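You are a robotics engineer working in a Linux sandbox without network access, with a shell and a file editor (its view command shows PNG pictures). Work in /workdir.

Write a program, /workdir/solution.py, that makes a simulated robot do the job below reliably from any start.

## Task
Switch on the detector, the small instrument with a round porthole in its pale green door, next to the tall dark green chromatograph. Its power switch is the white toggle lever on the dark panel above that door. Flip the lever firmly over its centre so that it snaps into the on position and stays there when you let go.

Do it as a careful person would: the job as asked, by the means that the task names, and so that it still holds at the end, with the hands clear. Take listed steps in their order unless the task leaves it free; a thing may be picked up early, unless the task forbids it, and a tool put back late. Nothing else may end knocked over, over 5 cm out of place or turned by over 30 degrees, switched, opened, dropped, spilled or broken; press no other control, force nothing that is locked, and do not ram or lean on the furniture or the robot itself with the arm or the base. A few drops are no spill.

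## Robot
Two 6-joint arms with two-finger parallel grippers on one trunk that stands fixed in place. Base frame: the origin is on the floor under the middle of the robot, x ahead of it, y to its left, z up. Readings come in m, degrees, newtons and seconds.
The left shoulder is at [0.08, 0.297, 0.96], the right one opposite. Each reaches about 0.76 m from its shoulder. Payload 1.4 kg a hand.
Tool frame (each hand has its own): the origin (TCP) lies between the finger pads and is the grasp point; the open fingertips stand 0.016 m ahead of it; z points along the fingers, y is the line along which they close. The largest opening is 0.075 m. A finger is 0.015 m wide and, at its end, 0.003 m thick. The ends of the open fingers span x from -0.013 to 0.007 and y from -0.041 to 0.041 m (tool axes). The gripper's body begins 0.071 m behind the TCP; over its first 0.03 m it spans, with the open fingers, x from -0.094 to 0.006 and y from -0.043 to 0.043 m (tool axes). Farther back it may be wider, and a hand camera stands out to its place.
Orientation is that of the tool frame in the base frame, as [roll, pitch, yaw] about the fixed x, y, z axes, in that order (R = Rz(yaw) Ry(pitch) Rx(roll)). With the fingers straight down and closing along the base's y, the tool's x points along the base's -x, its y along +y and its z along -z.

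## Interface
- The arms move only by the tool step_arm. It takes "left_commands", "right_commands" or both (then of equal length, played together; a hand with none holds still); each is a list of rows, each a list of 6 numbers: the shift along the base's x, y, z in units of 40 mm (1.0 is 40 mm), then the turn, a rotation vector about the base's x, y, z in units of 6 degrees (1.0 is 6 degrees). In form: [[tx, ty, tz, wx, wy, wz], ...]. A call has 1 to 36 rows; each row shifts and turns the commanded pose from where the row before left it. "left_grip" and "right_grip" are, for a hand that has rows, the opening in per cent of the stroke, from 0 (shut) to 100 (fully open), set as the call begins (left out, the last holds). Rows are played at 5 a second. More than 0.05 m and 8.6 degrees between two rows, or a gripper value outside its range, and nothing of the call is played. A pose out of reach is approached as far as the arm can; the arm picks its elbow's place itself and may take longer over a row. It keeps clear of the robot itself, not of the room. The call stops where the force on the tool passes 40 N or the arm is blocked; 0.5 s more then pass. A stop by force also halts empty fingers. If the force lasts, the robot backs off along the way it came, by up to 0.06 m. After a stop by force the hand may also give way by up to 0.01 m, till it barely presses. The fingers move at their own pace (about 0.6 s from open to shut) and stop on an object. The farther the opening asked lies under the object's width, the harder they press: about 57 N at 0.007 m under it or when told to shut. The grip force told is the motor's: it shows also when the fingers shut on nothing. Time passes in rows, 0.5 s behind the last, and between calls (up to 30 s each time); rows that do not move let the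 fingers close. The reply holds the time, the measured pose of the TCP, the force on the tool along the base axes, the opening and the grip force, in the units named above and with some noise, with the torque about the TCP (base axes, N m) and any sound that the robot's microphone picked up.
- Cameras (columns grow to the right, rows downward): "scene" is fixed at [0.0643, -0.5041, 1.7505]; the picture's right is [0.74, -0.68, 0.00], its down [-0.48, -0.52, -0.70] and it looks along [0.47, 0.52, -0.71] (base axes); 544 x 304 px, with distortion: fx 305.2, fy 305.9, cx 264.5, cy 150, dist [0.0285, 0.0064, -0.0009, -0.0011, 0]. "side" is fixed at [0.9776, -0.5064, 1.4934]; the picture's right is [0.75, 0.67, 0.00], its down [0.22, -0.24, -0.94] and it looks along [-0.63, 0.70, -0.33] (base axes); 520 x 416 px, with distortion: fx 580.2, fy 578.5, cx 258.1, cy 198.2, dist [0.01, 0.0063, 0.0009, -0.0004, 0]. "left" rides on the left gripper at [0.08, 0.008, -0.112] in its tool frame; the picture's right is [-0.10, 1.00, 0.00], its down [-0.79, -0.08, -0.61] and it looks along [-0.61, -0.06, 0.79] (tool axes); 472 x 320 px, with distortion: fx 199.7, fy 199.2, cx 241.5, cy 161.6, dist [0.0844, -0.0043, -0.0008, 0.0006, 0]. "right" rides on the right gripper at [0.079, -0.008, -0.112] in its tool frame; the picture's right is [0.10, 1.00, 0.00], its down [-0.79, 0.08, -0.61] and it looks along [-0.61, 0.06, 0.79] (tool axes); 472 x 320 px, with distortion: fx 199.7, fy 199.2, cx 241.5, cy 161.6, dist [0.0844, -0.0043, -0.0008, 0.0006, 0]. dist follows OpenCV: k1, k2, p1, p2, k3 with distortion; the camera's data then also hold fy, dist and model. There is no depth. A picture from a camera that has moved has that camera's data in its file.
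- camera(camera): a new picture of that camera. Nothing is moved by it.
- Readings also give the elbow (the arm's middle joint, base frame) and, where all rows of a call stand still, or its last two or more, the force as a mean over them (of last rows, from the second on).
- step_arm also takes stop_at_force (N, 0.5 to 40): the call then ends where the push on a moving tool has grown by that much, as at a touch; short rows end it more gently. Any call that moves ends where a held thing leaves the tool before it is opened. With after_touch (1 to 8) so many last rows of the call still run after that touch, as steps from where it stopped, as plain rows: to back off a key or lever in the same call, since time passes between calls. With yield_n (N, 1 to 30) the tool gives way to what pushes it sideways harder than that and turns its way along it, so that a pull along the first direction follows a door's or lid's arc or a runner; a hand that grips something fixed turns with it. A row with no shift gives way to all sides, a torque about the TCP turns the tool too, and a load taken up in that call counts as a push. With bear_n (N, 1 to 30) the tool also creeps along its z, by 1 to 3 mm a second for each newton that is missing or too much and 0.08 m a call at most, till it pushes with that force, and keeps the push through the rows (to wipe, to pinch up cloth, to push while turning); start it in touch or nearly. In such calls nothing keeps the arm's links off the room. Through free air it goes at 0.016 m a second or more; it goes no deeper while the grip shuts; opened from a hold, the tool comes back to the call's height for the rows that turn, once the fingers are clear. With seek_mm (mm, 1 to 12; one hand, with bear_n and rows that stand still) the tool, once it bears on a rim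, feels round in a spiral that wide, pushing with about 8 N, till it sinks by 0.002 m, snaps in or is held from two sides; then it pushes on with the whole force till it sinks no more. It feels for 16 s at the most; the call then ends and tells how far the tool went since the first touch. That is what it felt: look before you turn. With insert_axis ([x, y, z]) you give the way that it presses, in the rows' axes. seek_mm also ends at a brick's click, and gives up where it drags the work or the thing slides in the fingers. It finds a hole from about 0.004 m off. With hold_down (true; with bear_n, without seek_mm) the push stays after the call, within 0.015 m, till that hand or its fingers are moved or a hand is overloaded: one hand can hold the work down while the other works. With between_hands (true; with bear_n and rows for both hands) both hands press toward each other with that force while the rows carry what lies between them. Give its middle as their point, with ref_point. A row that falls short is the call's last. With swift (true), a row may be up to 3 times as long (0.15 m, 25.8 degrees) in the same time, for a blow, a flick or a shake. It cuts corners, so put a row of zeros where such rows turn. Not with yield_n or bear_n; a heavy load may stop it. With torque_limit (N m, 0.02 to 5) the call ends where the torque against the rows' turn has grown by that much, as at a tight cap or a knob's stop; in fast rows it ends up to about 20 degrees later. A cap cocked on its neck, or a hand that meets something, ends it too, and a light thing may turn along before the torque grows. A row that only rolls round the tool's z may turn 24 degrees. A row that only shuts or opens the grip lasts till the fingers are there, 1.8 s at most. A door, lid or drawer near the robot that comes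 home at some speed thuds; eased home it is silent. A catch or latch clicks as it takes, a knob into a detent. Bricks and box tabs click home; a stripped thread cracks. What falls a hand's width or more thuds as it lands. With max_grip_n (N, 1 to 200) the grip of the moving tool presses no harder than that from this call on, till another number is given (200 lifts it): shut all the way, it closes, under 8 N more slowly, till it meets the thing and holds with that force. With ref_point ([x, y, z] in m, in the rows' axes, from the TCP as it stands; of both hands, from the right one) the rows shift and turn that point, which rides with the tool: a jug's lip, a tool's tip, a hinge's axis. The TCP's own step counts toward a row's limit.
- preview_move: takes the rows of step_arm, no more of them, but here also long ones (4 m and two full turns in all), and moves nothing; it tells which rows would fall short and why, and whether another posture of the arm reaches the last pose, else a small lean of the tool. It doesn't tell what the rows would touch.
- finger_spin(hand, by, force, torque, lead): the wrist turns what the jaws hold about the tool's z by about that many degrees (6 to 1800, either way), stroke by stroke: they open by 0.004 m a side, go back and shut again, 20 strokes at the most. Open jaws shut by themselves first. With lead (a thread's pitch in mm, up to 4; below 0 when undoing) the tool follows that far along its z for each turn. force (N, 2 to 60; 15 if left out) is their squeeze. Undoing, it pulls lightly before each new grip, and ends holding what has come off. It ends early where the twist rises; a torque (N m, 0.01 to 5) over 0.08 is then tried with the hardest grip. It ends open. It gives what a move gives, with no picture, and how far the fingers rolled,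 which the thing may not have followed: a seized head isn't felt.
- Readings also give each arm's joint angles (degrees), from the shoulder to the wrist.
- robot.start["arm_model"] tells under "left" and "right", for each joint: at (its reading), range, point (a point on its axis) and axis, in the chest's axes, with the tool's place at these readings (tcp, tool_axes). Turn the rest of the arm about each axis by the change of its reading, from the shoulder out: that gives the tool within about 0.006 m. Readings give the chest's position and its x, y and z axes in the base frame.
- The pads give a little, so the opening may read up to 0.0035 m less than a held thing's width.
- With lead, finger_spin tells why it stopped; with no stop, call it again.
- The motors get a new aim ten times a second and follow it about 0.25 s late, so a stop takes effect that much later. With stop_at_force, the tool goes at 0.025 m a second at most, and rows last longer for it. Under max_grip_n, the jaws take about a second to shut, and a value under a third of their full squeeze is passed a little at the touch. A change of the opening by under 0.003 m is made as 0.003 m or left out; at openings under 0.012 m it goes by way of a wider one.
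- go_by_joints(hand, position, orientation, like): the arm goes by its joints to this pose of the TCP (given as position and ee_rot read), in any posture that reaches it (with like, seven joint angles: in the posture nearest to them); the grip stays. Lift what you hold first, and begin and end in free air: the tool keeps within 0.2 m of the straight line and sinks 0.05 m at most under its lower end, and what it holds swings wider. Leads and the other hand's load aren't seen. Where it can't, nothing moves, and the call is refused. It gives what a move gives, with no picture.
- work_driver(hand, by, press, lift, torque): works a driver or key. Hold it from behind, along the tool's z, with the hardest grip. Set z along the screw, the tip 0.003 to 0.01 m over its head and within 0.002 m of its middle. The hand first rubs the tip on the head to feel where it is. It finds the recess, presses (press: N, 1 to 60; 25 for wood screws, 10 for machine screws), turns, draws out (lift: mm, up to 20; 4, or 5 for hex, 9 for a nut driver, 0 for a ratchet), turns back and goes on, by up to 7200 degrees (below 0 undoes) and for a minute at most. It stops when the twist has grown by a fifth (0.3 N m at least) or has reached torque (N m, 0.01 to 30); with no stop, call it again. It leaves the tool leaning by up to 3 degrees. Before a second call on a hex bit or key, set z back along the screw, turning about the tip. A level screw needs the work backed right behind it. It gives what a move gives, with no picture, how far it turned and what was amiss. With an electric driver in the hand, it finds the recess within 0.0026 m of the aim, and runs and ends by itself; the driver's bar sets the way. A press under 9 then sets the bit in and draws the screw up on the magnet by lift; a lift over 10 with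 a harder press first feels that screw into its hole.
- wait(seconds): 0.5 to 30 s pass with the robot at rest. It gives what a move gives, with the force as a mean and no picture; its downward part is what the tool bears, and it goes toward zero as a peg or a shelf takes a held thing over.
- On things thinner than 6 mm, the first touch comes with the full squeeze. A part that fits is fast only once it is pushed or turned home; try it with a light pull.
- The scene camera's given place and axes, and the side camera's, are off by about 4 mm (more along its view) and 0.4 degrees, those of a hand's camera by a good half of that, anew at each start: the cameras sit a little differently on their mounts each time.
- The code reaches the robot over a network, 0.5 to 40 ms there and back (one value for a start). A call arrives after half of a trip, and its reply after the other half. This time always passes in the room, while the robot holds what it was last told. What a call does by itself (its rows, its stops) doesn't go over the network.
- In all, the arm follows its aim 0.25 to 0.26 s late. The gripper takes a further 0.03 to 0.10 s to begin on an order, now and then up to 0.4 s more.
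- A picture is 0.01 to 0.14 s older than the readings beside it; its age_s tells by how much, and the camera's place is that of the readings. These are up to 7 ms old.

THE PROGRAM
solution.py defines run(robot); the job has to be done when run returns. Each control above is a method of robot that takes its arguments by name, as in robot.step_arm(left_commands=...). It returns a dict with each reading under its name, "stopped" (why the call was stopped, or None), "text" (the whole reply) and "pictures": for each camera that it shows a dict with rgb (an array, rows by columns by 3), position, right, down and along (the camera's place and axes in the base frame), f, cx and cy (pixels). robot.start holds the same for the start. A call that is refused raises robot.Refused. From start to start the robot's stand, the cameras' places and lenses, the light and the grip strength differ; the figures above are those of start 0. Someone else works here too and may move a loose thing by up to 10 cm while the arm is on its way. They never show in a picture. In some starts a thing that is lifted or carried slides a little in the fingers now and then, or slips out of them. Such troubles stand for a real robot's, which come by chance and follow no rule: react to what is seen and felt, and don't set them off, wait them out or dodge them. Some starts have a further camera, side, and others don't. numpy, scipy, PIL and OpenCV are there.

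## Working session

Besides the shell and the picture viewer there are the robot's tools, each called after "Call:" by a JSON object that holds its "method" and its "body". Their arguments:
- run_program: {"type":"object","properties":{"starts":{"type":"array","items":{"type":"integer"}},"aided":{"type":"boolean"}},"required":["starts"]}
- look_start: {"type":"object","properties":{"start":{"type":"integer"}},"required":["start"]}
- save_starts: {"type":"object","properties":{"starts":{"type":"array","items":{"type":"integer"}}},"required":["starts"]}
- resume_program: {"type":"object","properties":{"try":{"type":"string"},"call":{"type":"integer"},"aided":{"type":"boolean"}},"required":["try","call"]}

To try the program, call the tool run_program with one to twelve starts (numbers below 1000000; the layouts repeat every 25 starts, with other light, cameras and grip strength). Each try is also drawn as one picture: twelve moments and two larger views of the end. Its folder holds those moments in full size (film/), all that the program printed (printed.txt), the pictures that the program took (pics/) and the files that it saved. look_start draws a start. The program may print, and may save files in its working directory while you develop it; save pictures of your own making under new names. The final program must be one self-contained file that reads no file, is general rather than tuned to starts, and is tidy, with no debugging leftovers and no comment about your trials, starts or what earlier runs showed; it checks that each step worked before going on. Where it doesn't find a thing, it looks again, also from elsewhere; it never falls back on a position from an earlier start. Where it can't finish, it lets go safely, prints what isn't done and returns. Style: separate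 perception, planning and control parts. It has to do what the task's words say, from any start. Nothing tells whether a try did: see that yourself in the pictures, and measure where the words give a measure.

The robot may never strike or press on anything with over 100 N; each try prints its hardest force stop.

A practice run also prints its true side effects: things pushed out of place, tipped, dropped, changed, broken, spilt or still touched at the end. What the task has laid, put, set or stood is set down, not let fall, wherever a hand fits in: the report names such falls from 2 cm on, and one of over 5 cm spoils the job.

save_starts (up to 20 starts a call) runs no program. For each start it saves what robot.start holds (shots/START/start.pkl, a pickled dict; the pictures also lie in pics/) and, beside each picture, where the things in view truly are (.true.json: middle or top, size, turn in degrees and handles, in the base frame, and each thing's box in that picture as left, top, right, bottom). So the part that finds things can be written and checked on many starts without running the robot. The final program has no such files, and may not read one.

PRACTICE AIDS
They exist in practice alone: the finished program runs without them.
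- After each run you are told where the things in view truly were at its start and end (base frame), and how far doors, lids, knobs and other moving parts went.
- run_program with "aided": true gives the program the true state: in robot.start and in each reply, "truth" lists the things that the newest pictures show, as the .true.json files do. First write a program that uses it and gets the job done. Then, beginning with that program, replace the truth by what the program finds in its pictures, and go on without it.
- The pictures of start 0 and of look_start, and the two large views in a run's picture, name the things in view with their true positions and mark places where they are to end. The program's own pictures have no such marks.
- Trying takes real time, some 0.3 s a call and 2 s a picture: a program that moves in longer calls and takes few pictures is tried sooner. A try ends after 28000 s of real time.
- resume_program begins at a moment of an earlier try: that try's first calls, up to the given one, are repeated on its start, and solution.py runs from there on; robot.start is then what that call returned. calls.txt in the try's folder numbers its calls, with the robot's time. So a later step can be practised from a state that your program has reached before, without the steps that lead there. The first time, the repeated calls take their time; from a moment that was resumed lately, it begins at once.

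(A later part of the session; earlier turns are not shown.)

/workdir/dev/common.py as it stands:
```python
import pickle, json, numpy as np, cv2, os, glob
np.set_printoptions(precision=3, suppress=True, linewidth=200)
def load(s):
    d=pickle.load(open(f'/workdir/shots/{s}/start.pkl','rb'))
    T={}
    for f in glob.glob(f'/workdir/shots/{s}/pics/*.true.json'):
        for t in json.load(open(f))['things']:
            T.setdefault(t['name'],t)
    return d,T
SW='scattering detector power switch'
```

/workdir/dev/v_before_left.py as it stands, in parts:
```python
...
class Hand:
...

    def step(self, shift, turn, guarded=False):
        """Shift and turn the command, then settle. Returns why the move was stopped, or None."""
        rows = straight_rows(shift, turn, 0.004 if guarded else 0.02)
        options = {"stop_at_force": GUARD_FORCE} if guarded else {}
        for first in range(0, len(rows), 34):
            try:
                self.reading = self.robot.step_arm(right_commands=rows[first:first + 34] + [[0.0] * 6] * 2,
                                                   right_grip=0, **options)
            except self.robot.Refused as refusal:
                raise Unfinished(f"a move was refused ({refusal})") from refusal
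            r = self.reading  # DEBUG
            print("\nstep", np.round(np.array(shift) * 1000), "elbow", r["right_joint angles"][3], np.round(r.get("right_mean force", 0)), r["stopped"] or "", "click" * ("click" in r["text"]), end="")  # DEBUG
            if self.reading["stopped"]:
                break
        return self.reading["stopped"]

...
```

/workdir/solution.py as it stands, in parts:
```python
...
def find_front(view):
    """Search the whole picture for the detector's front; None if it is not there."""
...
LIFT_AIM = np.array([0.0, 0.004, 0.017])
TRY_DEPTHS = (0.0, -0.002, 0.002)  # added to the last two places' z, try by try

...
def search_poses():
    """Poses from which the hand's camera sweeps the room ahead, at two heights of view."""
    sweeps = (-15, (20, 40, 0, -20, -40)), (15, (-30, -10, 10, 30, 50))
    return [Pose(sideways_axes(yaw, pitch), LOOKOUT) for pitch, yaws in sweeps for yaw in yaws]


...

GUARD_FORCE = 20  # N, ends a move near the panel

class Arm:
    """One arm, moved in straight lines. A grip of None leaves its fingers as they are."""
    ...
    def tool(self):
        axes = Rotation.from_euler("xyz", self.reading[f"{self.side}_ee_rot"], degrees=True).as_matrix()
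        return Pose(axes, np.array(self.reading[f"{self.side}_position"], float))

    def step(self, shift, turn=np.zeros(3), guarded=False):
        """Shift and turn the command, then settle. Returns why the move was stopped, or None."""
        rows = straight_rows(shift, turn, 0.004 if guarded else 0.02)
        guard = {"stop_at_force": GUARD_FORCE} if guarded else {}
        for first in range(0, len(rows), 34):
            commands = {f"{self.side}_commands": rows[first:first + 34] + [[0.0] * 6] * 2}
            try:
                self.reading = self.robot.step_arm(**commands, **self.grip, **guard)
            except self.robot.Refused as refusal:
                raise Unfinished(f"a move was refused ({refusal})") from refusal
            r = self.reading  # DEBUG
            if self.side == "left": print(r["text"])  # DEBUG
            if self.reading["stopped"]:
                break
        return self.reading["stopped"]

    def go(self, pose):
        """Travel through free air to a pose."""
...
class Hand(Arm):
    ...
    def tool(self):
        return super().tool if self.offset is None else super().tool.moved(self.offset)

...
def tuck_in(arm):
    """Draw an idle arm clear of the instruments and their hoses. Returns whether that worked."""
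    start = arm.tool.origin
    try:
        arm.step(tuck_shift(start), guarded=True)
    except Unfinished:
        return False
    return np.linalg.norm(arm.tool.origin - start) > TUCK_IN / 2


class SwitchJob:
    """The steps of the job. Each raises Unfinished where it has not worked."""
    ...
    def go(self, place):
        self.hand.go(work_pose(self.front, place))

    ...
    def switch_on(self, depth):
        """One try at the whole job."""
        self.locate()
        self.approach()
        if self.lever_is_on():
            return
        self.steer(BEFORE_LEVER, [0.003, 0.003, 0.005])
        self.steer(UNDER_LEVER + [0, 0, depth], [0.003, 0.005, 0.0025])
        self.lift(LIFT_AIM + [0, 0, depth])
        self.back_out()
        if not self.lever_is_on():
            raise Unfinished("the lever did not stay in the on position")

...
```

View /workdir/runs/009_start7/film.png

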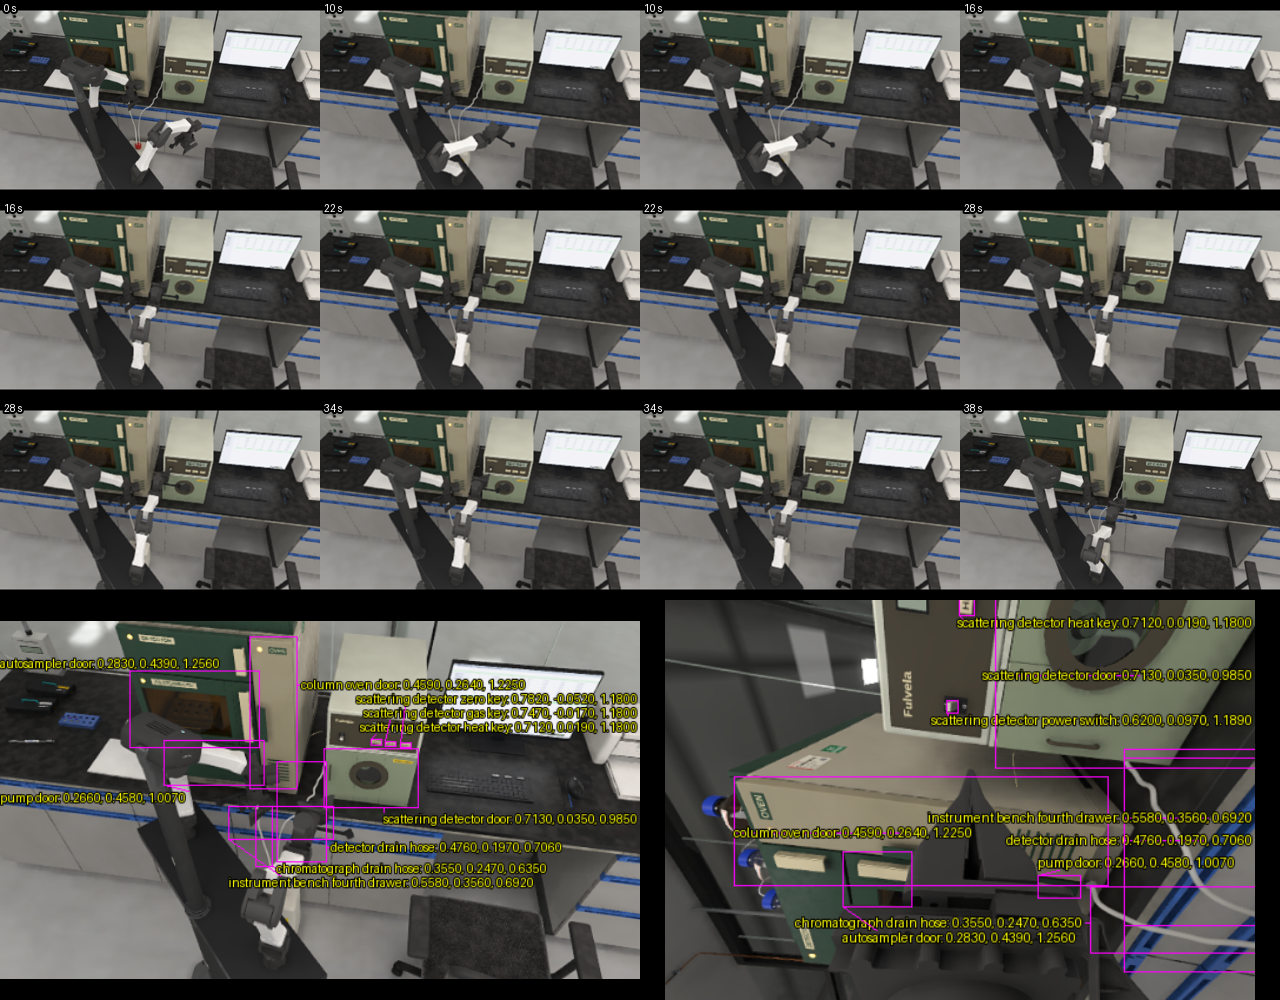

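```bash
cd /workdir; ls runs/009_start7/pics; cat runs/009_start7/calls.txt | cut -c1-200; cat dev/mont.py
```

```text
000_left.json
000_left.png
000_right.json
000_right.png
000_scene.json
000_scene.png
000_side.json
000_side.png
002_left.json
002_left.png
005_right.json
005_right.png
007_right.json
007_right.png
010_right.json
010_right.png
012_right.json
012_right.png
014_right.json
014_right.png
017_right.json
017_right.png
019_right.json
019_right.png
021_right.json
021_right.png
024_right.json
024_right.png
029_right.json
029_right.png
1 4.7 s step_arm
2 4.7 s camera
3 9.9 s step_arm
4 9.9 s camera
5 13.3 s step_arm
6 13.3 s camera
7 15.9 s step_arm
8 15.9 s camera
9 17.5 s step_arm
10 17.5 s camera
11 19.2 s step_arm
12 19.3 s camera
13 21.8 s step_arm
14 21.8 s camera
15 24.0 s step_arm
16 24.0 s camera
17 26.1 s step_arm
18 26.1 s camera
19 28.1 s step_arm
20 28.1 s camera
21 30.7 s step_arm
22 33.6 s step_arm
23 34.9 s step_arm
24 34.9 s camera
25 37.9 s step_arm
from common import *
import sys
def mont(ims,cols):
    h=max(i.shape[0] for i in ims); w=max(i.shape[1] for i in ims)
    rows=(len(ims)+cols-1)//cols
    M=np.zeros((rows*h,cols*w,3),np.uint8)
    for k,i in enumerate(ims):
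        M[k//cols*h:k//cols*h+i.shape[0],k%cols*w:k%cols*w+i.shape[1]]=i
    return M
def proj(p,X):
    X=np.atleast_2d(X)-p['position']
    R=np.array([p['right'],p['down'],p['along']])
    c=X@R.T
    K=np.array([[p['f'],0,p['cx']],[0,p['fy'],p['cy']],[0,0,1]])
    return cv2.projectPoints(c,np.zeros(3),np.zeros(3),K,np.array(p['dist'],float))[0].reshape(-1,2)
if __name__=='__main__':
    for name,rng in (('a',range(0,12)),('b',range(12,24)),('c',range(24,36))):
        ims=[]
        for s in rng:
            d,T=load(s)
            im=d['pictures']['scene']['rgb'][...,::-1].copy()
            u=proj(d['pictures']['scene'],T[SW]['pivot'])[0]
            cv2.circle(im,(int(u[0]),int(u[1])),12,(0,0,255),1)
            cv2.putText(im,str(s),(5,20),0,0.7,(0,255,255),2)
            ims.append(im)
        cv2.imwrite(f'scene_{name}.png',mont(ims,3))
```

```bash
cd /workdir; grep -v "# DEBUG" solution.py > dev/clean.py; cp dev/clean.py solution.py; cat >> solution.py <<'E'


_run = run


def run(robot):
    """Test wrapper: whole sweep, then a fixed camera's find, a missed lift, and a retry."""
    job = SwitchJob(robot)
    tuck_in(Arm(robot, "left"))
    for pose in search_poses():
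        try:
            job.hand.go(pose)
            front = find_front(job.hand.view())
            print("sweep", np.round(job.hand.tool.origin, 3), None if front is None else np.round(front.origin, 3))
        except Unfinished as e:
            print("sweep trouble", e)
    count = {"locate": 0, "lift": 0}
    real_views, real_lift = SwitchJob.search_views, SwitchJob.lift

    def views(self):
        count["locate"] += 1
        for i, view in enumerate(real_views(self)):
            if count["locate"] == 1 and i == 0:
                continue
            print("view", i)
            yield view

    def lift(self, aim):
        count["lift"] += 1
        print("lift", count["lift"], np.round(self.tip * 1000, 1))
        if count["lift"] > (1 if robot.start["left_position"][2] > 1 else 2):
            real_lift(self, aim)

    SwitchJob.search_views, SwitchJob.lift = views, lift
    global tuck_shift
    tuck_shift = lambda p: np.array([0, 0, 0.001])
    _run(robot)
E
python3 -c "import solution"
```

```text
(no output)
```

Call:
{"method": "run_program", "body": {"starts": [1,4,8,9]}}

```text
start 1: the program ran to its end; ended at 82 s after 62 calls; force stops 0; side effects: none; picture: runs/010_start1/film.png
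truly, at the start (base frame, m): scattering detector power switch middle [0.62, 0.097, 1.181], turned to -0.0 degrees (shut 0.0, open 36.0); pump door middle [0.266, 0.458, 1.008], turned to 0.0 degrees (shut 0.0, open 110.0); column oven door middle [0.459, 0.264, 1.225], turned to 0.0 degrees (shut 0.0, open 95.0); autosampler door middle [0.283, 0.439, 1.256], turned to 0.0 degrees (shut 0.0, open 110.0); chromatograph power switch middle [0.177, 0.539, 0.885], turned to 36.0 degrees (shut 0.0, open 36.0); detector drain hose middle [0.476, 0.197, 0.706]; chromatograph drain hose middle [0.356, 0.246, 0.636]; instrument bench fourth drawer middle [0.558, 0.356, 0.692], slid to 0.0 (shut 0.0, open 0.38)
truly, at the end (base frame, m): scattering detector power switch middle [0.62, 0.097, 1.189], turned to 36.0 degrees (shut 0.0, open 36.0); column oven door middle [0.459, 0.264, 1.225], turned to 0.0 degrees (shut 0.0, open 95.0); pump door middle [0.266, 0.458, 1.008], turned to 0.0 degrees (shut 0.0, open 110.0); scattering detector heat key middle [0.712, 0.019, 1.18], slid to -0.0 (shut 0.0, open 0.002); autosampler door middle [0.283, 0.439, 1.256], turned to 0.0 degrees (shut 0.0, open 110.0); scattering detector gas key middle [0.747, -0.017, 1.18], slid to -0.0 (shut 0.0, open 0.002); scattering detector zero key middle [0.782, -0.052, 1.18], slid to -0.0 (shut 0.0, open 0.002); scattering detector door middle [0.713, 0.035, 0.985], turned to 0.0 degrees (shut 0.0, open 100.0); chromatograph power switch middle [0.177, 0.539, 0.885], turned to 36.0 degrees (shut 0.0, open 36.0); detector drain hose middle [0.476, 0.197, 0.706]
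truly, parts that move: scattering detector power switch turns from 0 (shut) to 36 (open) degrees: -0 at the start, -0 to 36 on the way, 36 at the end; pump door turns from 0 (shut) to 110 (open) degrees: 0 at the start, 0 to 0 on the way, 0 at the end; column oven door turns from 0 (shut) to 95 (open) degrees: 0 at the start, 0 to 0 on the way, 0 at the end; autosampler door turns from 0 (shut) to 110 (open) degrees: 0 at the start, 0 to 0 on the way, 0 at the end; chromatograph power switch turns from 0 (shut) to 36 (open) degrees: 36 at the start, 36 to 36 on the way, 36 at the end; instrument bench fourth drawer slides from 0 (shut) to 380 (open) mm: 0 at the start, 0 to 0 on the way, 0 at the end; scattering detector gas key slides from 0 (shut) to 2 (open) mm: -0 at the start, -0 to -0 on the way, -0 at the end; scattering detector heat key slides from 0 (shut) to 2 (open) mm: -0 at the start, -0 to -0 on the way, -0 at the end
sweep [ 0.439 -0.301  1.101] [0.649 0.101 1.166]
sweep [ 0.438 -0.3    1.098] [0.649 0.102 1.167]
sweep [ 0.439 -0.299  1.096] None
sweep [ 0.441 -0.301  1.105] None
sweep [ 0.441 -0.299  1.101] None
sweep [ 0.44  -0.3    1.103] None
sweep [ 0.44  -0.299  1.1  ] None
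sweep [ 0.44 -0.3   1.1 ] None
sweep [ 0.439 -0.301  1.094] [0.669 0.109 1.175]
sweep [ 0.44  -0.299  1.1  ] [0.656 0.096 1.177]
view 1
lift 1 [ -1.9 -22.9   6.6]
Setback: the lever did not stay in the on position.
view 0
lift 2 [  1.2 -22.3   6.6]
The detector is switched on.

start 4: the program ran to its end; ended at 113 s after 91 calls; force stops 0; side effects: none; picture: runs/010_start4/film.png
truly, at the start (base frame, m): scattering detector power switch middle [0.62, 0.097, 1.181], turned to -0.0 degrees (shut 0.0, open 36.0); chromatograph drain hose middle [0.356, 0.246, 0.636]; detector drain hose middle [0.476, 0.197, 0.706]; pump door middle [0.266, 0.458, 1.008], turned to 0.0 degrees (shut 0.0, open 110.0); instrument bench fourth drawer middle [0.558, 0.356, 0.692], slid to 0.0 (shut 0.0, open 0.38); column oven door middle [0.459, 0.264, 1.225], turned to 0.0 degrees (shut 0.0, open 95.0); autosampler door middle [0.283, 0.439, 1.256], turned to 0.0 degrees (shut 0.0, open 110.0)
truly, at the end (base frame, m): scattering detector power switch middle [0.62, 0.097, 1.189], turned to 36.0 degrees (shut 0.0, open 36.0); pump door middle [0.266, 0.458, 1.008], turned to 0.0 degrees (shut 0.0, open 110.0); scattering detector heat key middle [0.712, 0.019, 1.18], slid to -0.0 (shut 0.0, open 0.002); chromatograph drain hose middle [0.356, 0.246, 0.636]; detector drain hose middle [0.476, 0.197, 0.706]; scattering detector gas key middle [0.747, -0.017, 1.18], slid to -0.0 (shut 0.0, open 0.002); scattering detector door middle [0.713, 0.035, 0.985], turned to 0.0 degrees (shut 0.0, open 100.0); scattering detector zero key middle [0.782, -0.052, 1.18], slid to -0.0 (shut 0.0, open 0.002); column oven door middle [0.459, 0.264, 1.225], turned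 to 0.0 degrees (shut 0.0, open 95.0); instrument bench fourth drawer middle [0.558, 0.356, 0.692], slid to 0.0 (shut 0.0, open 0.38); autosampler door middle [0.283, 0.439, 1.256], turned to 0.0 degrees (shut 0.0, open 110.0)
truly, parts that move: scattering detector power switch turns from 0 (shut) to 36 (open) degrees: -0 at the start, -0 to 36 on the way, 36 at the end; pump door turns from 0 (shut) to 110 (open) degrees: 0 at the start, 0 to 0 on the way, 0 at the end; instrument bench fourth drawer slides from 0 (shut) to 380 (open) mm: 0 at the start, 0 to 0 on the way, 0 at the end; column oven door turns from 0 (shut) to 95 (open) degrees: 0 at the start, 0 to 0 on the way, 0 at the end; autosampler door turns from 0 (shut) to 110 (open) degrees: 0 at the start, 0 to 0 on the way, 0 at the end; scattering detector gas key slides from 0 (shut) to 2 (open) mm: -0 at the start, -0 to -0 on the way, -0 at the end; scattering detector heat key slides from 0 (shut) to 2 (open) mm: -0 at the start, -0 to -0 on the way, -0 at the end; scattering detector zero key slides from 0 (shut) to 2 (open) mm: -0 at the start, -0 to -0 on the way, -0 at the end
sweep [ 0.441 -0.299  1.1  ] [0.615 0.106 1.21 ]
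sweep [ 0.439 -0.3    1.098] [0.614 0.107 1.202]
sweep [ 0.439 -0.301  1.098] [0.614 0.106 1.215]
sweep [ 0.441 -0.3    1.103] None
sweep [ 0.44  -0.301  1.102] None
sweep [ 0.441 -0.298  1.105] None
sweep [ 0.44  -0.299  1.096] None
sweep [ 0.44  -0.299  1.101] None
sweep [ 0.438 -0.302  1.097] None
sweep [ 0.441 -0.297  1.104] [0.612 0.108 1.192]
view 1
view 2
lift 1 [  0.2 -23.9   7.5]
Setback: the lever did not stay in the on position.
view 0
lift 2 [ -2.8 -22.2   5.7]
Setback: the lever did not stay in the on position.
view 0
lift 3 [ -0.5 -25.4  10.6]
The detector is switched on.

start 8: the program ran to its end; ended at 103 s after 78 calls; force stops 0; side effects: none; picture: runs/010_start8/film.png
truly, at the start (base frame, m): scattering detector power switch middle [0.656, 0.062, 1.181], turned to -0.0 degrees (shut 0.0, open 36.0); pump door middle [0.301, 0.422, 1.008], turned to -0.0 degrees (shut 0.0, open 110.0); chromatograph drain hose middle [0.391, 0.211, 0.636]; detector drain hose middle [0.511, 0.162, 0.706]; chromatograph power switch middle [0.213, 0.504, 0.885], turned to 36.0 degrees (shut 0.0, open 36.0); instrument bench fourth drawer middle [0.593, 0.32, 0.692], slid to 0.0 (shut 0.0, open 0.38); column oven door middle [0.495, 0.229, 1.225], turned to 0.0 degrees (shut 0.0, open 95.0); instrument bench third drawer middle [0.282, 0.632, 0.692], slid to 0.0 (shut 0.0, open 0.38); autosampler door middle [0.318, 0.404, 1.256], turned to 0.0 degrees (shut 0.0, open 110.0)
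truly, at the end (base frame, m): scattering detector power switch middle [0.656, 0.062, 1.189], turned to 36.0 degrees (shut 0.0, open 36.0); pump door middle [0.301, 0.422, 1.008], turned to -0.0 degrees (shut 0.0, open 110.0); scattering detector heat key middle [0.747, -0.017, 1.18], slid to -0.0 (shut 0.0, open 0.002); chromatograph drain hose middle [0.391, 0.211, 0.636]; chromatograph power switch middle [0.213, 0.504, 0.885], turned to 36.0 degrees (shut 0.0, open 36.0); scattering detector gas key middle [0.782, -0.052, 1.18], slid to -0.0 (shut 0.0, open 0.002); detector drain hose middle [0.511, 0.162, 0.706]; scattering detector door middle [0.748, -0.001, 0.985], turned to 0.0 degrees (shut 0.0, open 100.0); scattering detector zero key middle [0.818, -0.087, 1.18], slid to -0.0 (shut 0.0, open 0.002); column oven door middle [0.495, 0.229, 1.225], turned to 0.0 degrees (shut 0.0, open 95.0); autosampler door middle [0.318, 0.404, 1.256], turned to 0.0 degrees (shut 0.0, open 110.0); instrument bench fourth drawer middle [0.593, 0.32, 0.692], slid to 0.0 (shut 0.0, open 0.38)
truly, parts that move: scattering detector power switch turns from 0 (shut) to 36 (open) degrees: -0 at the start, -0 to 36 on the way, 36 at the end; pump door turns from 0 (shut) to 110 (open) degrees: -0 at the start, -0 to -0 on the way, -0 at the end; chromatograph power switch turns from 0 (shut) to 36 (open) degrees: 36 at the start, 36 to 36 on the way, 36 at the end; instrument bench fourth drawer slides from 0 (shut) to 380 (open) mm: 0 at the start, 0 to 0 on the way, 0 at the end; column oven door turns from 0 (shut) to 95 (open) degrees: 0 at the start, 0 to 0 on the way, 0 at the end; instrument bench third drawer slides from 0 (shut) to 380 (open) mm: 0 at the start, 0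 to 0 on the way, 0 at the end; autosampler door turns from 0 (shut) to 110 (open) degrees: 0 at the start, 0 to 0 on the way, 0 at the end; scattering detector heat key slides from 0 (shut) to 2 (open) mm: -0 at the start, -0 to -0 on the way, -0 at the end
sweep [ 0.441 -0.3    1.1  ] [0.68  0.063 1.179]
sweep [ 0.439 -0.299  1.099] [0.681 0.066 1.174]
sweep [ 0.439 -0.302  1.095] [0.677 0.064 1.182]
sweep [ 0.442 -0.3    1.105] None
sweep [ 0.44  -0.301  1.1  ] None
sweep [ 0.441 -0.298  1.102] None
sweep [ 0.441 -0.3    1.098] None
sweep [ 0.44  -0.3    1.101] None
sweep [ 0.438 -0.3    1.096] [0.682 0.059 1.19 ]
sweep [ 0.44  -0.298  1.103] None
view 1
lift 1 [  2.  -25.1   7.8]
Setback: the lever did not stay in the on position.
view 0
lift 2 [  2.  -23.    5.7]
Setback: the lever did not stay in the on position.
view 0
lift 3 [  1.9 -24.4   9.6]
The detector is switched on.

start 9: the program ran to its end; ended at 81 s after 64 calls; force stops 0; side effects: none; picture: runs/010_start9/film.png
truly, at the start (base frame, m): scattering detector power switch middle [0.691, 0.026, 1.181], turned to -0.0 degrees (shut 0.0, open 36.0); pump door middle [0.337, 0.387, 1.008], turned to 0.0 degrees (shut 0.0, open 110.0); autosampler door middle [0.353, 0.368, 1.256], turned to 0.0 degrees (shut 0.0, open 110.0); column oven door middle [0.53, 0.194, 1.225], turned to 0.0 degrees (shut 0.0, open 95.0); chromatograph drain hose middle [0.426, 0.175, 0.636]; detector drain hose middle [0.546, 0.127, 0.706]
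truly, at the end (base frame, m): scattering detector power switch middle [0.691, 0.026, 1.189], turned to 36.0 degrees (shut 0.0, open 36.0); pump door middle [0.337, 0.387, 1.008], turned to 0.0 degrees (shut 0.0, open 110.0); autosampler door middle [0.353, 0.368, 1.256], turned to 0.0 degrees (shut 0.0, open 110.0); scattering detector heat key middle [0.782, -0.052, 1.18], slid to -0.0 (shut 0.0, open 0.002); scattering detector gas key middle [0.818, -0.087, 1.18], slid to -0.0 (shut 0.0, open 0.002); column oven door middle [0.53, 0.194, 1.225], turned to 0.0 degrees (shut 0.0, open 95.0); scattering detector door middle [0.784, -0.036, 0.985], turned to 0.0 degrees (shut 0.0, open 100.0); scattering detector zero key middle [0.853, -0.123, 1.18], slid to -0.0 (shut 0.0, open 0.002); ultraviolet detector door middle [0.337, 0.387, 1.464], turned to 0.0 degrees (shut 0.0, open 110.0)
truly, parts that move: scattering detector power switch turns from 0 (shut) to 36 (open) degrees: -0 at the start, -0 to 36 on the way, 36 at the end; pump door turns from 0 (shut) to 110 (open) degrees: 0 at the start, 0 to 0 on the way, 0 at the end; autosampler door turns from 0 (shut) to 110 (open) degrees: 0 at the start, 0 to 0 on the way, 0 at the end; column oven door turns from 0 (shut) to 95 (open) degrees: 0 at the start, 0 to 0 on the way, 0 at the end; ultraviolet detector door turns from 0 (shut) to 110 (open) degrees: 0 at the start, 0 to 0 on the way, 0 at the end; scattering detector heat key slides from 0 (shut) to 2 (open) mm: -0 at the start, -0 to -0 on the way, -0 at the end; scattering detector gas key slides from 0 (shut) to 2 (open) mm: -0 at the start, -0 to -0 on the way, -0 at the end; scattering detector door turns from 0 (shut) to 100 (open) degrees: 0 at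 the start, 0 to 0 on the way, 0 at the end
sweep [ 0.44  -0.299  1.102] [0.716 0.024 1.173]
sweep [ 0.44  -0.299  1.098] [0.717 0.027 1.171]
sweep [ 0.44  -0.302  1.096] [0.714 0.027 1.177]
sweep [ 0.44  -0.3    1.105] None
sweep [ 0.442 -0.301  1.1  ] None
sweep [ 0.44  -0.298  1.104] None
sweep [ 0.44  -0.299  1.098] None
sweep [ 0.44  -0.301  1.1  ] None
sweep [ 0.439 -0.3    1.095] [0.718 0.023 1.178]
sweep [ 0.44  -0.297  1.102] None
view 1
lift 1 [  1.4 -24.7   8.2]
Setback: the lever did not stay in the on position.
view 0
lift 2 [ -0.7 -24.2   5.3]
The detector is switched on.
```

```bash
cd /workdir; cp dev/clean.py solution.py; python3 - <<'E'
s=open('solution.py').read()
s=s.replace("def step(self, shift, turn=np.zeros(3), guarded=False):","def step(self, shift, turn, guarded=False):")
s=s.replace("arm.step(tuck_shift(start), guarded=True)","arm.step(tuck_shift(start), np.zeros(3), guarded=True)")
s=s.replace("TRY_DEPTHS = (0.0, -0.002, 0.002)  # added to the last two places' z, try by try","ATTEMPT_DEPTHS = (0.0, -0.002, 0.002)  # added to the last two places' z, one for each attempt")
s=s.replace("TRY_DEPTHS","ATTEMPT_DEPTHS").replace('"""One try at the whole job."""','"""One attempt at the whole job."""')
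s=s.replace("GUARD_FORCE = 20  # N, ends a move near the panel","GUARD_FORCE = 20  # N, ends a move near the instruments")
open('solution.py','w').write(s)
E
grep -n "DEBUG\|open(" solution.py; python3 -m pyflakes solution.py 2>&1 | head; python3 -c "import solution"; sed -n '/^# -* planning/,$p' solution.py; cp solution.py dev/final_candidate.py
```

```text
python3.13: No module named pyflakes
# ---------------------------------------------------------------------------------- planning

LOOKOUT = np.array([0.44, -0.30, 1.10])  # free air before the right shoulder
WORK_YAW, WORK_PITCH = -7, 5  # the fingers' lean from the panel's inward normal, degrees
ON_ANGLE = 12  # a lever this far above level has snapped over, degrees

# Places of the fingertip in the front's frame.
WELL_CLEAR = np.array([0.0, -0.024, 0.25])
NEAR_BY = np.array([0.0, -0.024, 0.11])
LEVER_VIEWS = np.array([[0.0, -0.024, 0.05], [-0.02, -0.04, 0.07], [0.02, -0.01, 0.09]])
BEFORE_LEVER = np.array([0.0, -0.024, 0.038])
UNDER_LEVER = np.array([0.0, -0.024, 0.008])
LIFT_AIM = np.array([0.0, 0.004, 0.017])
ATTEMPT_DEPTHS = (0.0, -0.002, 0.002)  # added to the last two places' z, one for each attempt

FRICTION_LAG = 0.010  # so far the hand stays under a rising command without pressing, m
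TUCK_IN, TUCK_UP = 0.06, 0.04  # the idle hand's way toward the trunk, m


def sideways_axes(yaw, pitch):
    """Tool axes with the fingers at this heading and rise, one above the other, the camera right."""
    turn = Rotation.from_euler("ZY", [yaw, -pitch], degrees=True).as_matrix()
    return np.column_stack([-turn[:, 1], -turn[:, 2], turn[:, 0]])


def search_poses():
    """Poses from which the hand's camera sweeps the room ahead, at two heights of view."""
    sweeps = (-15, (20, 40, 0, -20, -40)), (15, (-30, -10, 10, 30, 50))
    return [Pose(sideways_axes(yaw, pitch), LOOKOUT) for pitch, yaws in sweeps for yaw in yaws]


def work_pose(front, tip):
    """The tool's pose that faces the panel with the fingertip at this place of the front's frame."""
    facing = np.column_stack([-front.axes[:, 2], -front.axes[:, 0], front.axes[:, 1]])
    axes = facing @ sideways_axes(WORK_YAW, WORK_PITCH)
    return Pose(axes, front.to_base(tip) - axes @ FINGERTIP)


def level_axes(front):
    """The front's axes set truly upright, free of the tilt that the wrist's readings give it."""
    right = np.cross(UP, front.axes[:, 2])
    right /= np.linalg.norm(right)
    return np.column_stack([right, UP, np.cross(right, UP)])


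def lift_stroke(tip, aim):
    """The next push on the lever. It draws outward too, along the arc, lest the finger wedge."""
    stroke = aim - tip
    stroke[1] = np.clip(stroke[1], 0.012, 0.022)
    return stroke


def tuck_shift(position):
    """The shift that takes a hand up and in toward the trunk, off what stands or hangs ahead."""
    inward = -position * [1, 1, 0]
    return TUCK_IN * inward / np.linalg.norm(inward) + TUCK_UP * UP


def turn_between(start, end):
    """The rotation vector, in degrees about the base's axes, from one pose to another."""
    return Rotation.from_matrix(end.axes @ start.axes.T).as_rotvec(degrees=True)


def straight_rows(shift, turn, stride):
    """Equal rows for step_arm that add up to a shift (m) and a turn (degrees)."""
    count = int(np.ceil(max(np.linalg.norm(shift) / stride, np.linalg.norm(turn) / 6, 1)))
    return [(np.r_[shift / 0.04, turn / 6] / count).tolist()] * count


# ----------------------------------------------------------------------------------- control

GUARD_FORCE = 20  # N, ends a move near the instruments


class Arm:
    """One arm, moved in straight lines. A grip of None leaves its fingers as they are."""

    def __init__(self, robot, side, grip=None):
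        self.robot, self.side = robot, side
        self.grip = {} if grip is None else {f"{side}_grip": grip}
        self.reading = robot.start

    @property
    def tool(self):
        axes = Rotation.from_euler("xyz", self.reading[f"{self.side}_ee_rot"], degrees=True).as_matrix()
        return Pose(axes, np.array(self.reading[f"{self.side}_position"], float))

    def step(self, shift, turn, guarded=False):
        """Shift and turn the command, then settle. Returns why the move was stopped, or None."""
        rows = straight_rows(shift, turn, 0.004 if guarded else 0.02)
        guard = {"stop_at_force": GUARD_FORCE} if guarded else {}
        for first in range(0, len(rows), 34):
            commands = {f"{self.side}_commands": rows[first:first + 34] + [[0.0] * 6] * 2}
            try:
                self.reading = self.robot.step_arm(**commands, **self.grip, **guard)
            except self.robot.Refused as refusal:
                raise Unfinished(f"a move was refused ({refusal})") from refusal
            if self.reading["stopped"]:
                break
        return self.reading["stopped"]

    def go(self, pose):
        """Travel through free air to a pose."""
        stopped = self.step(pose.origin - self.tool.origin, turn_between(self.tool, pose))
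        if stopped:
            raise Unfinished(f"the arm was stopped on its way ({stopped})")
        if np.linalg.norm(pose.origin - self.tool.origin) > 0.04:
            raise Unfinished("the arm fell short of its place")


class Hand(Arm):
    """The right arm with its fingers shut, and its camera."""

    def __init__(self, robot):
        super().__init__(robot, "right", grip=0)
        self.offset = None  # of the fingers from their reading, as the camera on its mount sees them

    @property
    def tool(self):
        return super().tool if self.offset is None else super().tool.moved(self.offset)

    def view(self):
        """A new picture. The first one that shows the fingers sharply also gives their offset."""
        view = View(self.robot.camera(camera=self.side)["pictures"][self.side])
        if self.offset is None:
            self.offset = finger_offset(view, self.tool)
        view.hide_gripper(self.tool)
        return view


def tuck_in(arm):
    """Draw an idle arm clear of the instruments and their hoses. Returns whether that worked."""
    start = arm.tool.origin
    try:
        arm.step(tuck_shift(start), np.zeros(3), guarded=True)
    except Unfinished:
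        return False
    return np.linalg.norm(arm.tool.origin - start) > TUCK_IN / 2


class SwitchJob:
    """The steps of the job. Each raises Unfinished where it has not worked."""

    def __init__(self, robot):
        self.robot = robot
        self.hand = Hand(robot)
        self.front = None

    @property
    def tip(self):
        """The fingertip in the front's frame."""
        return self.front.to_local(self.hand.tool.to_base(FINGERTIP))

    def search_views(self):
        for pose in search_poses():
            self.hand.go(pose)
            yield self.hand.view()
            for name in ("scene", "side"):
                if name in self.robot.start["pictures"]:
                    yield View(self.robot.camera(camera=name)["pictures"][name])

    def locate(self):
        """Find the detector's front with any camera."""
        self.front = None
        for view in self.search_views():
            self.front = find_front(view)
            if self.front:
                return
        raise Unfinished("the detector was not found")

    def look(self):
        """Measure the front anew from the hand. Returns the lever's angle, or None."""
        for _ in range(2):
            view = self.hand.view()
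            front = track_front(view, self.front)
            if front:
                self.front = front
                return lever_angle(view, front)
        raise Unfinished("the detector's panel was lost from sight")

    def go(self, place):
        self.hand.go(work_pose(self.front, place))

    def nudge(self, shift):
        """A guarded move along the front's axes that keeps the fingers facing the panel."""
        turn = turn_between(self.hand.tool, work_pose(self.front, self.tip))
        return self.hand.step(level_axes(self.front) @ shift, turn, guarded=True)

    def steer(self, place, tolerance):
        """Bring the fingertip to a place by sight."""
        for _ in range(6):
            stopped = self.nudge(place - self.tip)
            self.look()
            if np.all(np.abs(place - self.tip) < tolerance):
                return
            if stopped:
                break
        raise Unfinished("the fingertip could not be brought under the lever")

    def approach(self):
        for place in (WELL_CLEAR, NEAR_BY):
            self.go(place)
            self.look()

    def lever_is_on(self):
        """Look at the untouched lever, from one place after another till it is made out."""
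        for place in LEVER_VIEWS:
            self.go(place)
            angle = self.look()
            if angle is not None:
                return angle > ON_ANGLE
        raise Unfinished("the lever could not be made out")

    def lift(self, aim):
        """Push the lever up till it is over or the finger is off it, then take the push away.

        The arm is soft, so the command has to rise well above the finger to give the force.
        """
        asked_height = self.hand.tool.origin[2]
        try:
            for _ in range(5):
                stroke = lift_stroke(self.tip, aim)
                if self.nudge(stroke):
                    break
                asked_height += stroke[1]
                angle = self.look()
                snapped = angle is not None and angle > ON_ANGLE
                if snapped or self.tip[1] > aim[1] or self.tip[2] > LEVER[2]:
                    break
        finally:
            strain = asked_height - self.hand.tool.origin[2] - FRICTION_LAG
            if strain > 0:
                self.nudge([0, -strain, 0])

    def back_out(self):
        """Draw the fingers straight out from the panel, past the lever's end."""
        for _ in range(3):
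            if self.tip[2] > BEFORE_LEVER[2]:
                return
            self.nudge([0, 0, LEVER_VIEWS[0, 2] + 0.01 - self.tip[2]])
        raise Unfinished("the fingers could not be drawn back from the panel")

    def switch_on(self, depth):
        """One attempt at the whole job."""
        self.locate()
        self.approach()
        if self.lever_is_on():
            return
        self.steer(BEFORE_LEVER, [0.003, 0.003, 0.005])
        self.steer(UNDER_LEVER + [0, 0, depth], [0.003, 0.005, 0.0025])
        self.lift(LIFT_AIM + [0, 0, depth])
        self.back_out()
        if not self.lever_is_on():
            raise Unfinished("the lever did not stay in the on position")

    def withdraw(self):
        """Take the hand well clear of the detector. Returns whether that worked."""
        try:
            if self.front and self.tip[2] < WELL_CLEAR[2]:
                self.back_out()
                self.go(WELL_CLEAR)
        except Unfinished as trouble:
            print(f"The hand is not clear: {trouble}.")
            return False
        return True


def run(robot):
    if not tuck_in(Arm(robot, "left")):
        print("The left hand could not be drawn back.")
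    job = SwitchJob(robot)
    for depth in ATTEMPT_DEPTHS:
        try:
            job.switch_on(depth)
        except Unfinished as trouble:
            print(f"Setback: {trouble}.")
            if not job.withdraw():
                break
        else:
            job.withdraw()
            print("The detector is switched on.")
            return
    print("Not done: the detector's lever was not seen in the on position.")
```

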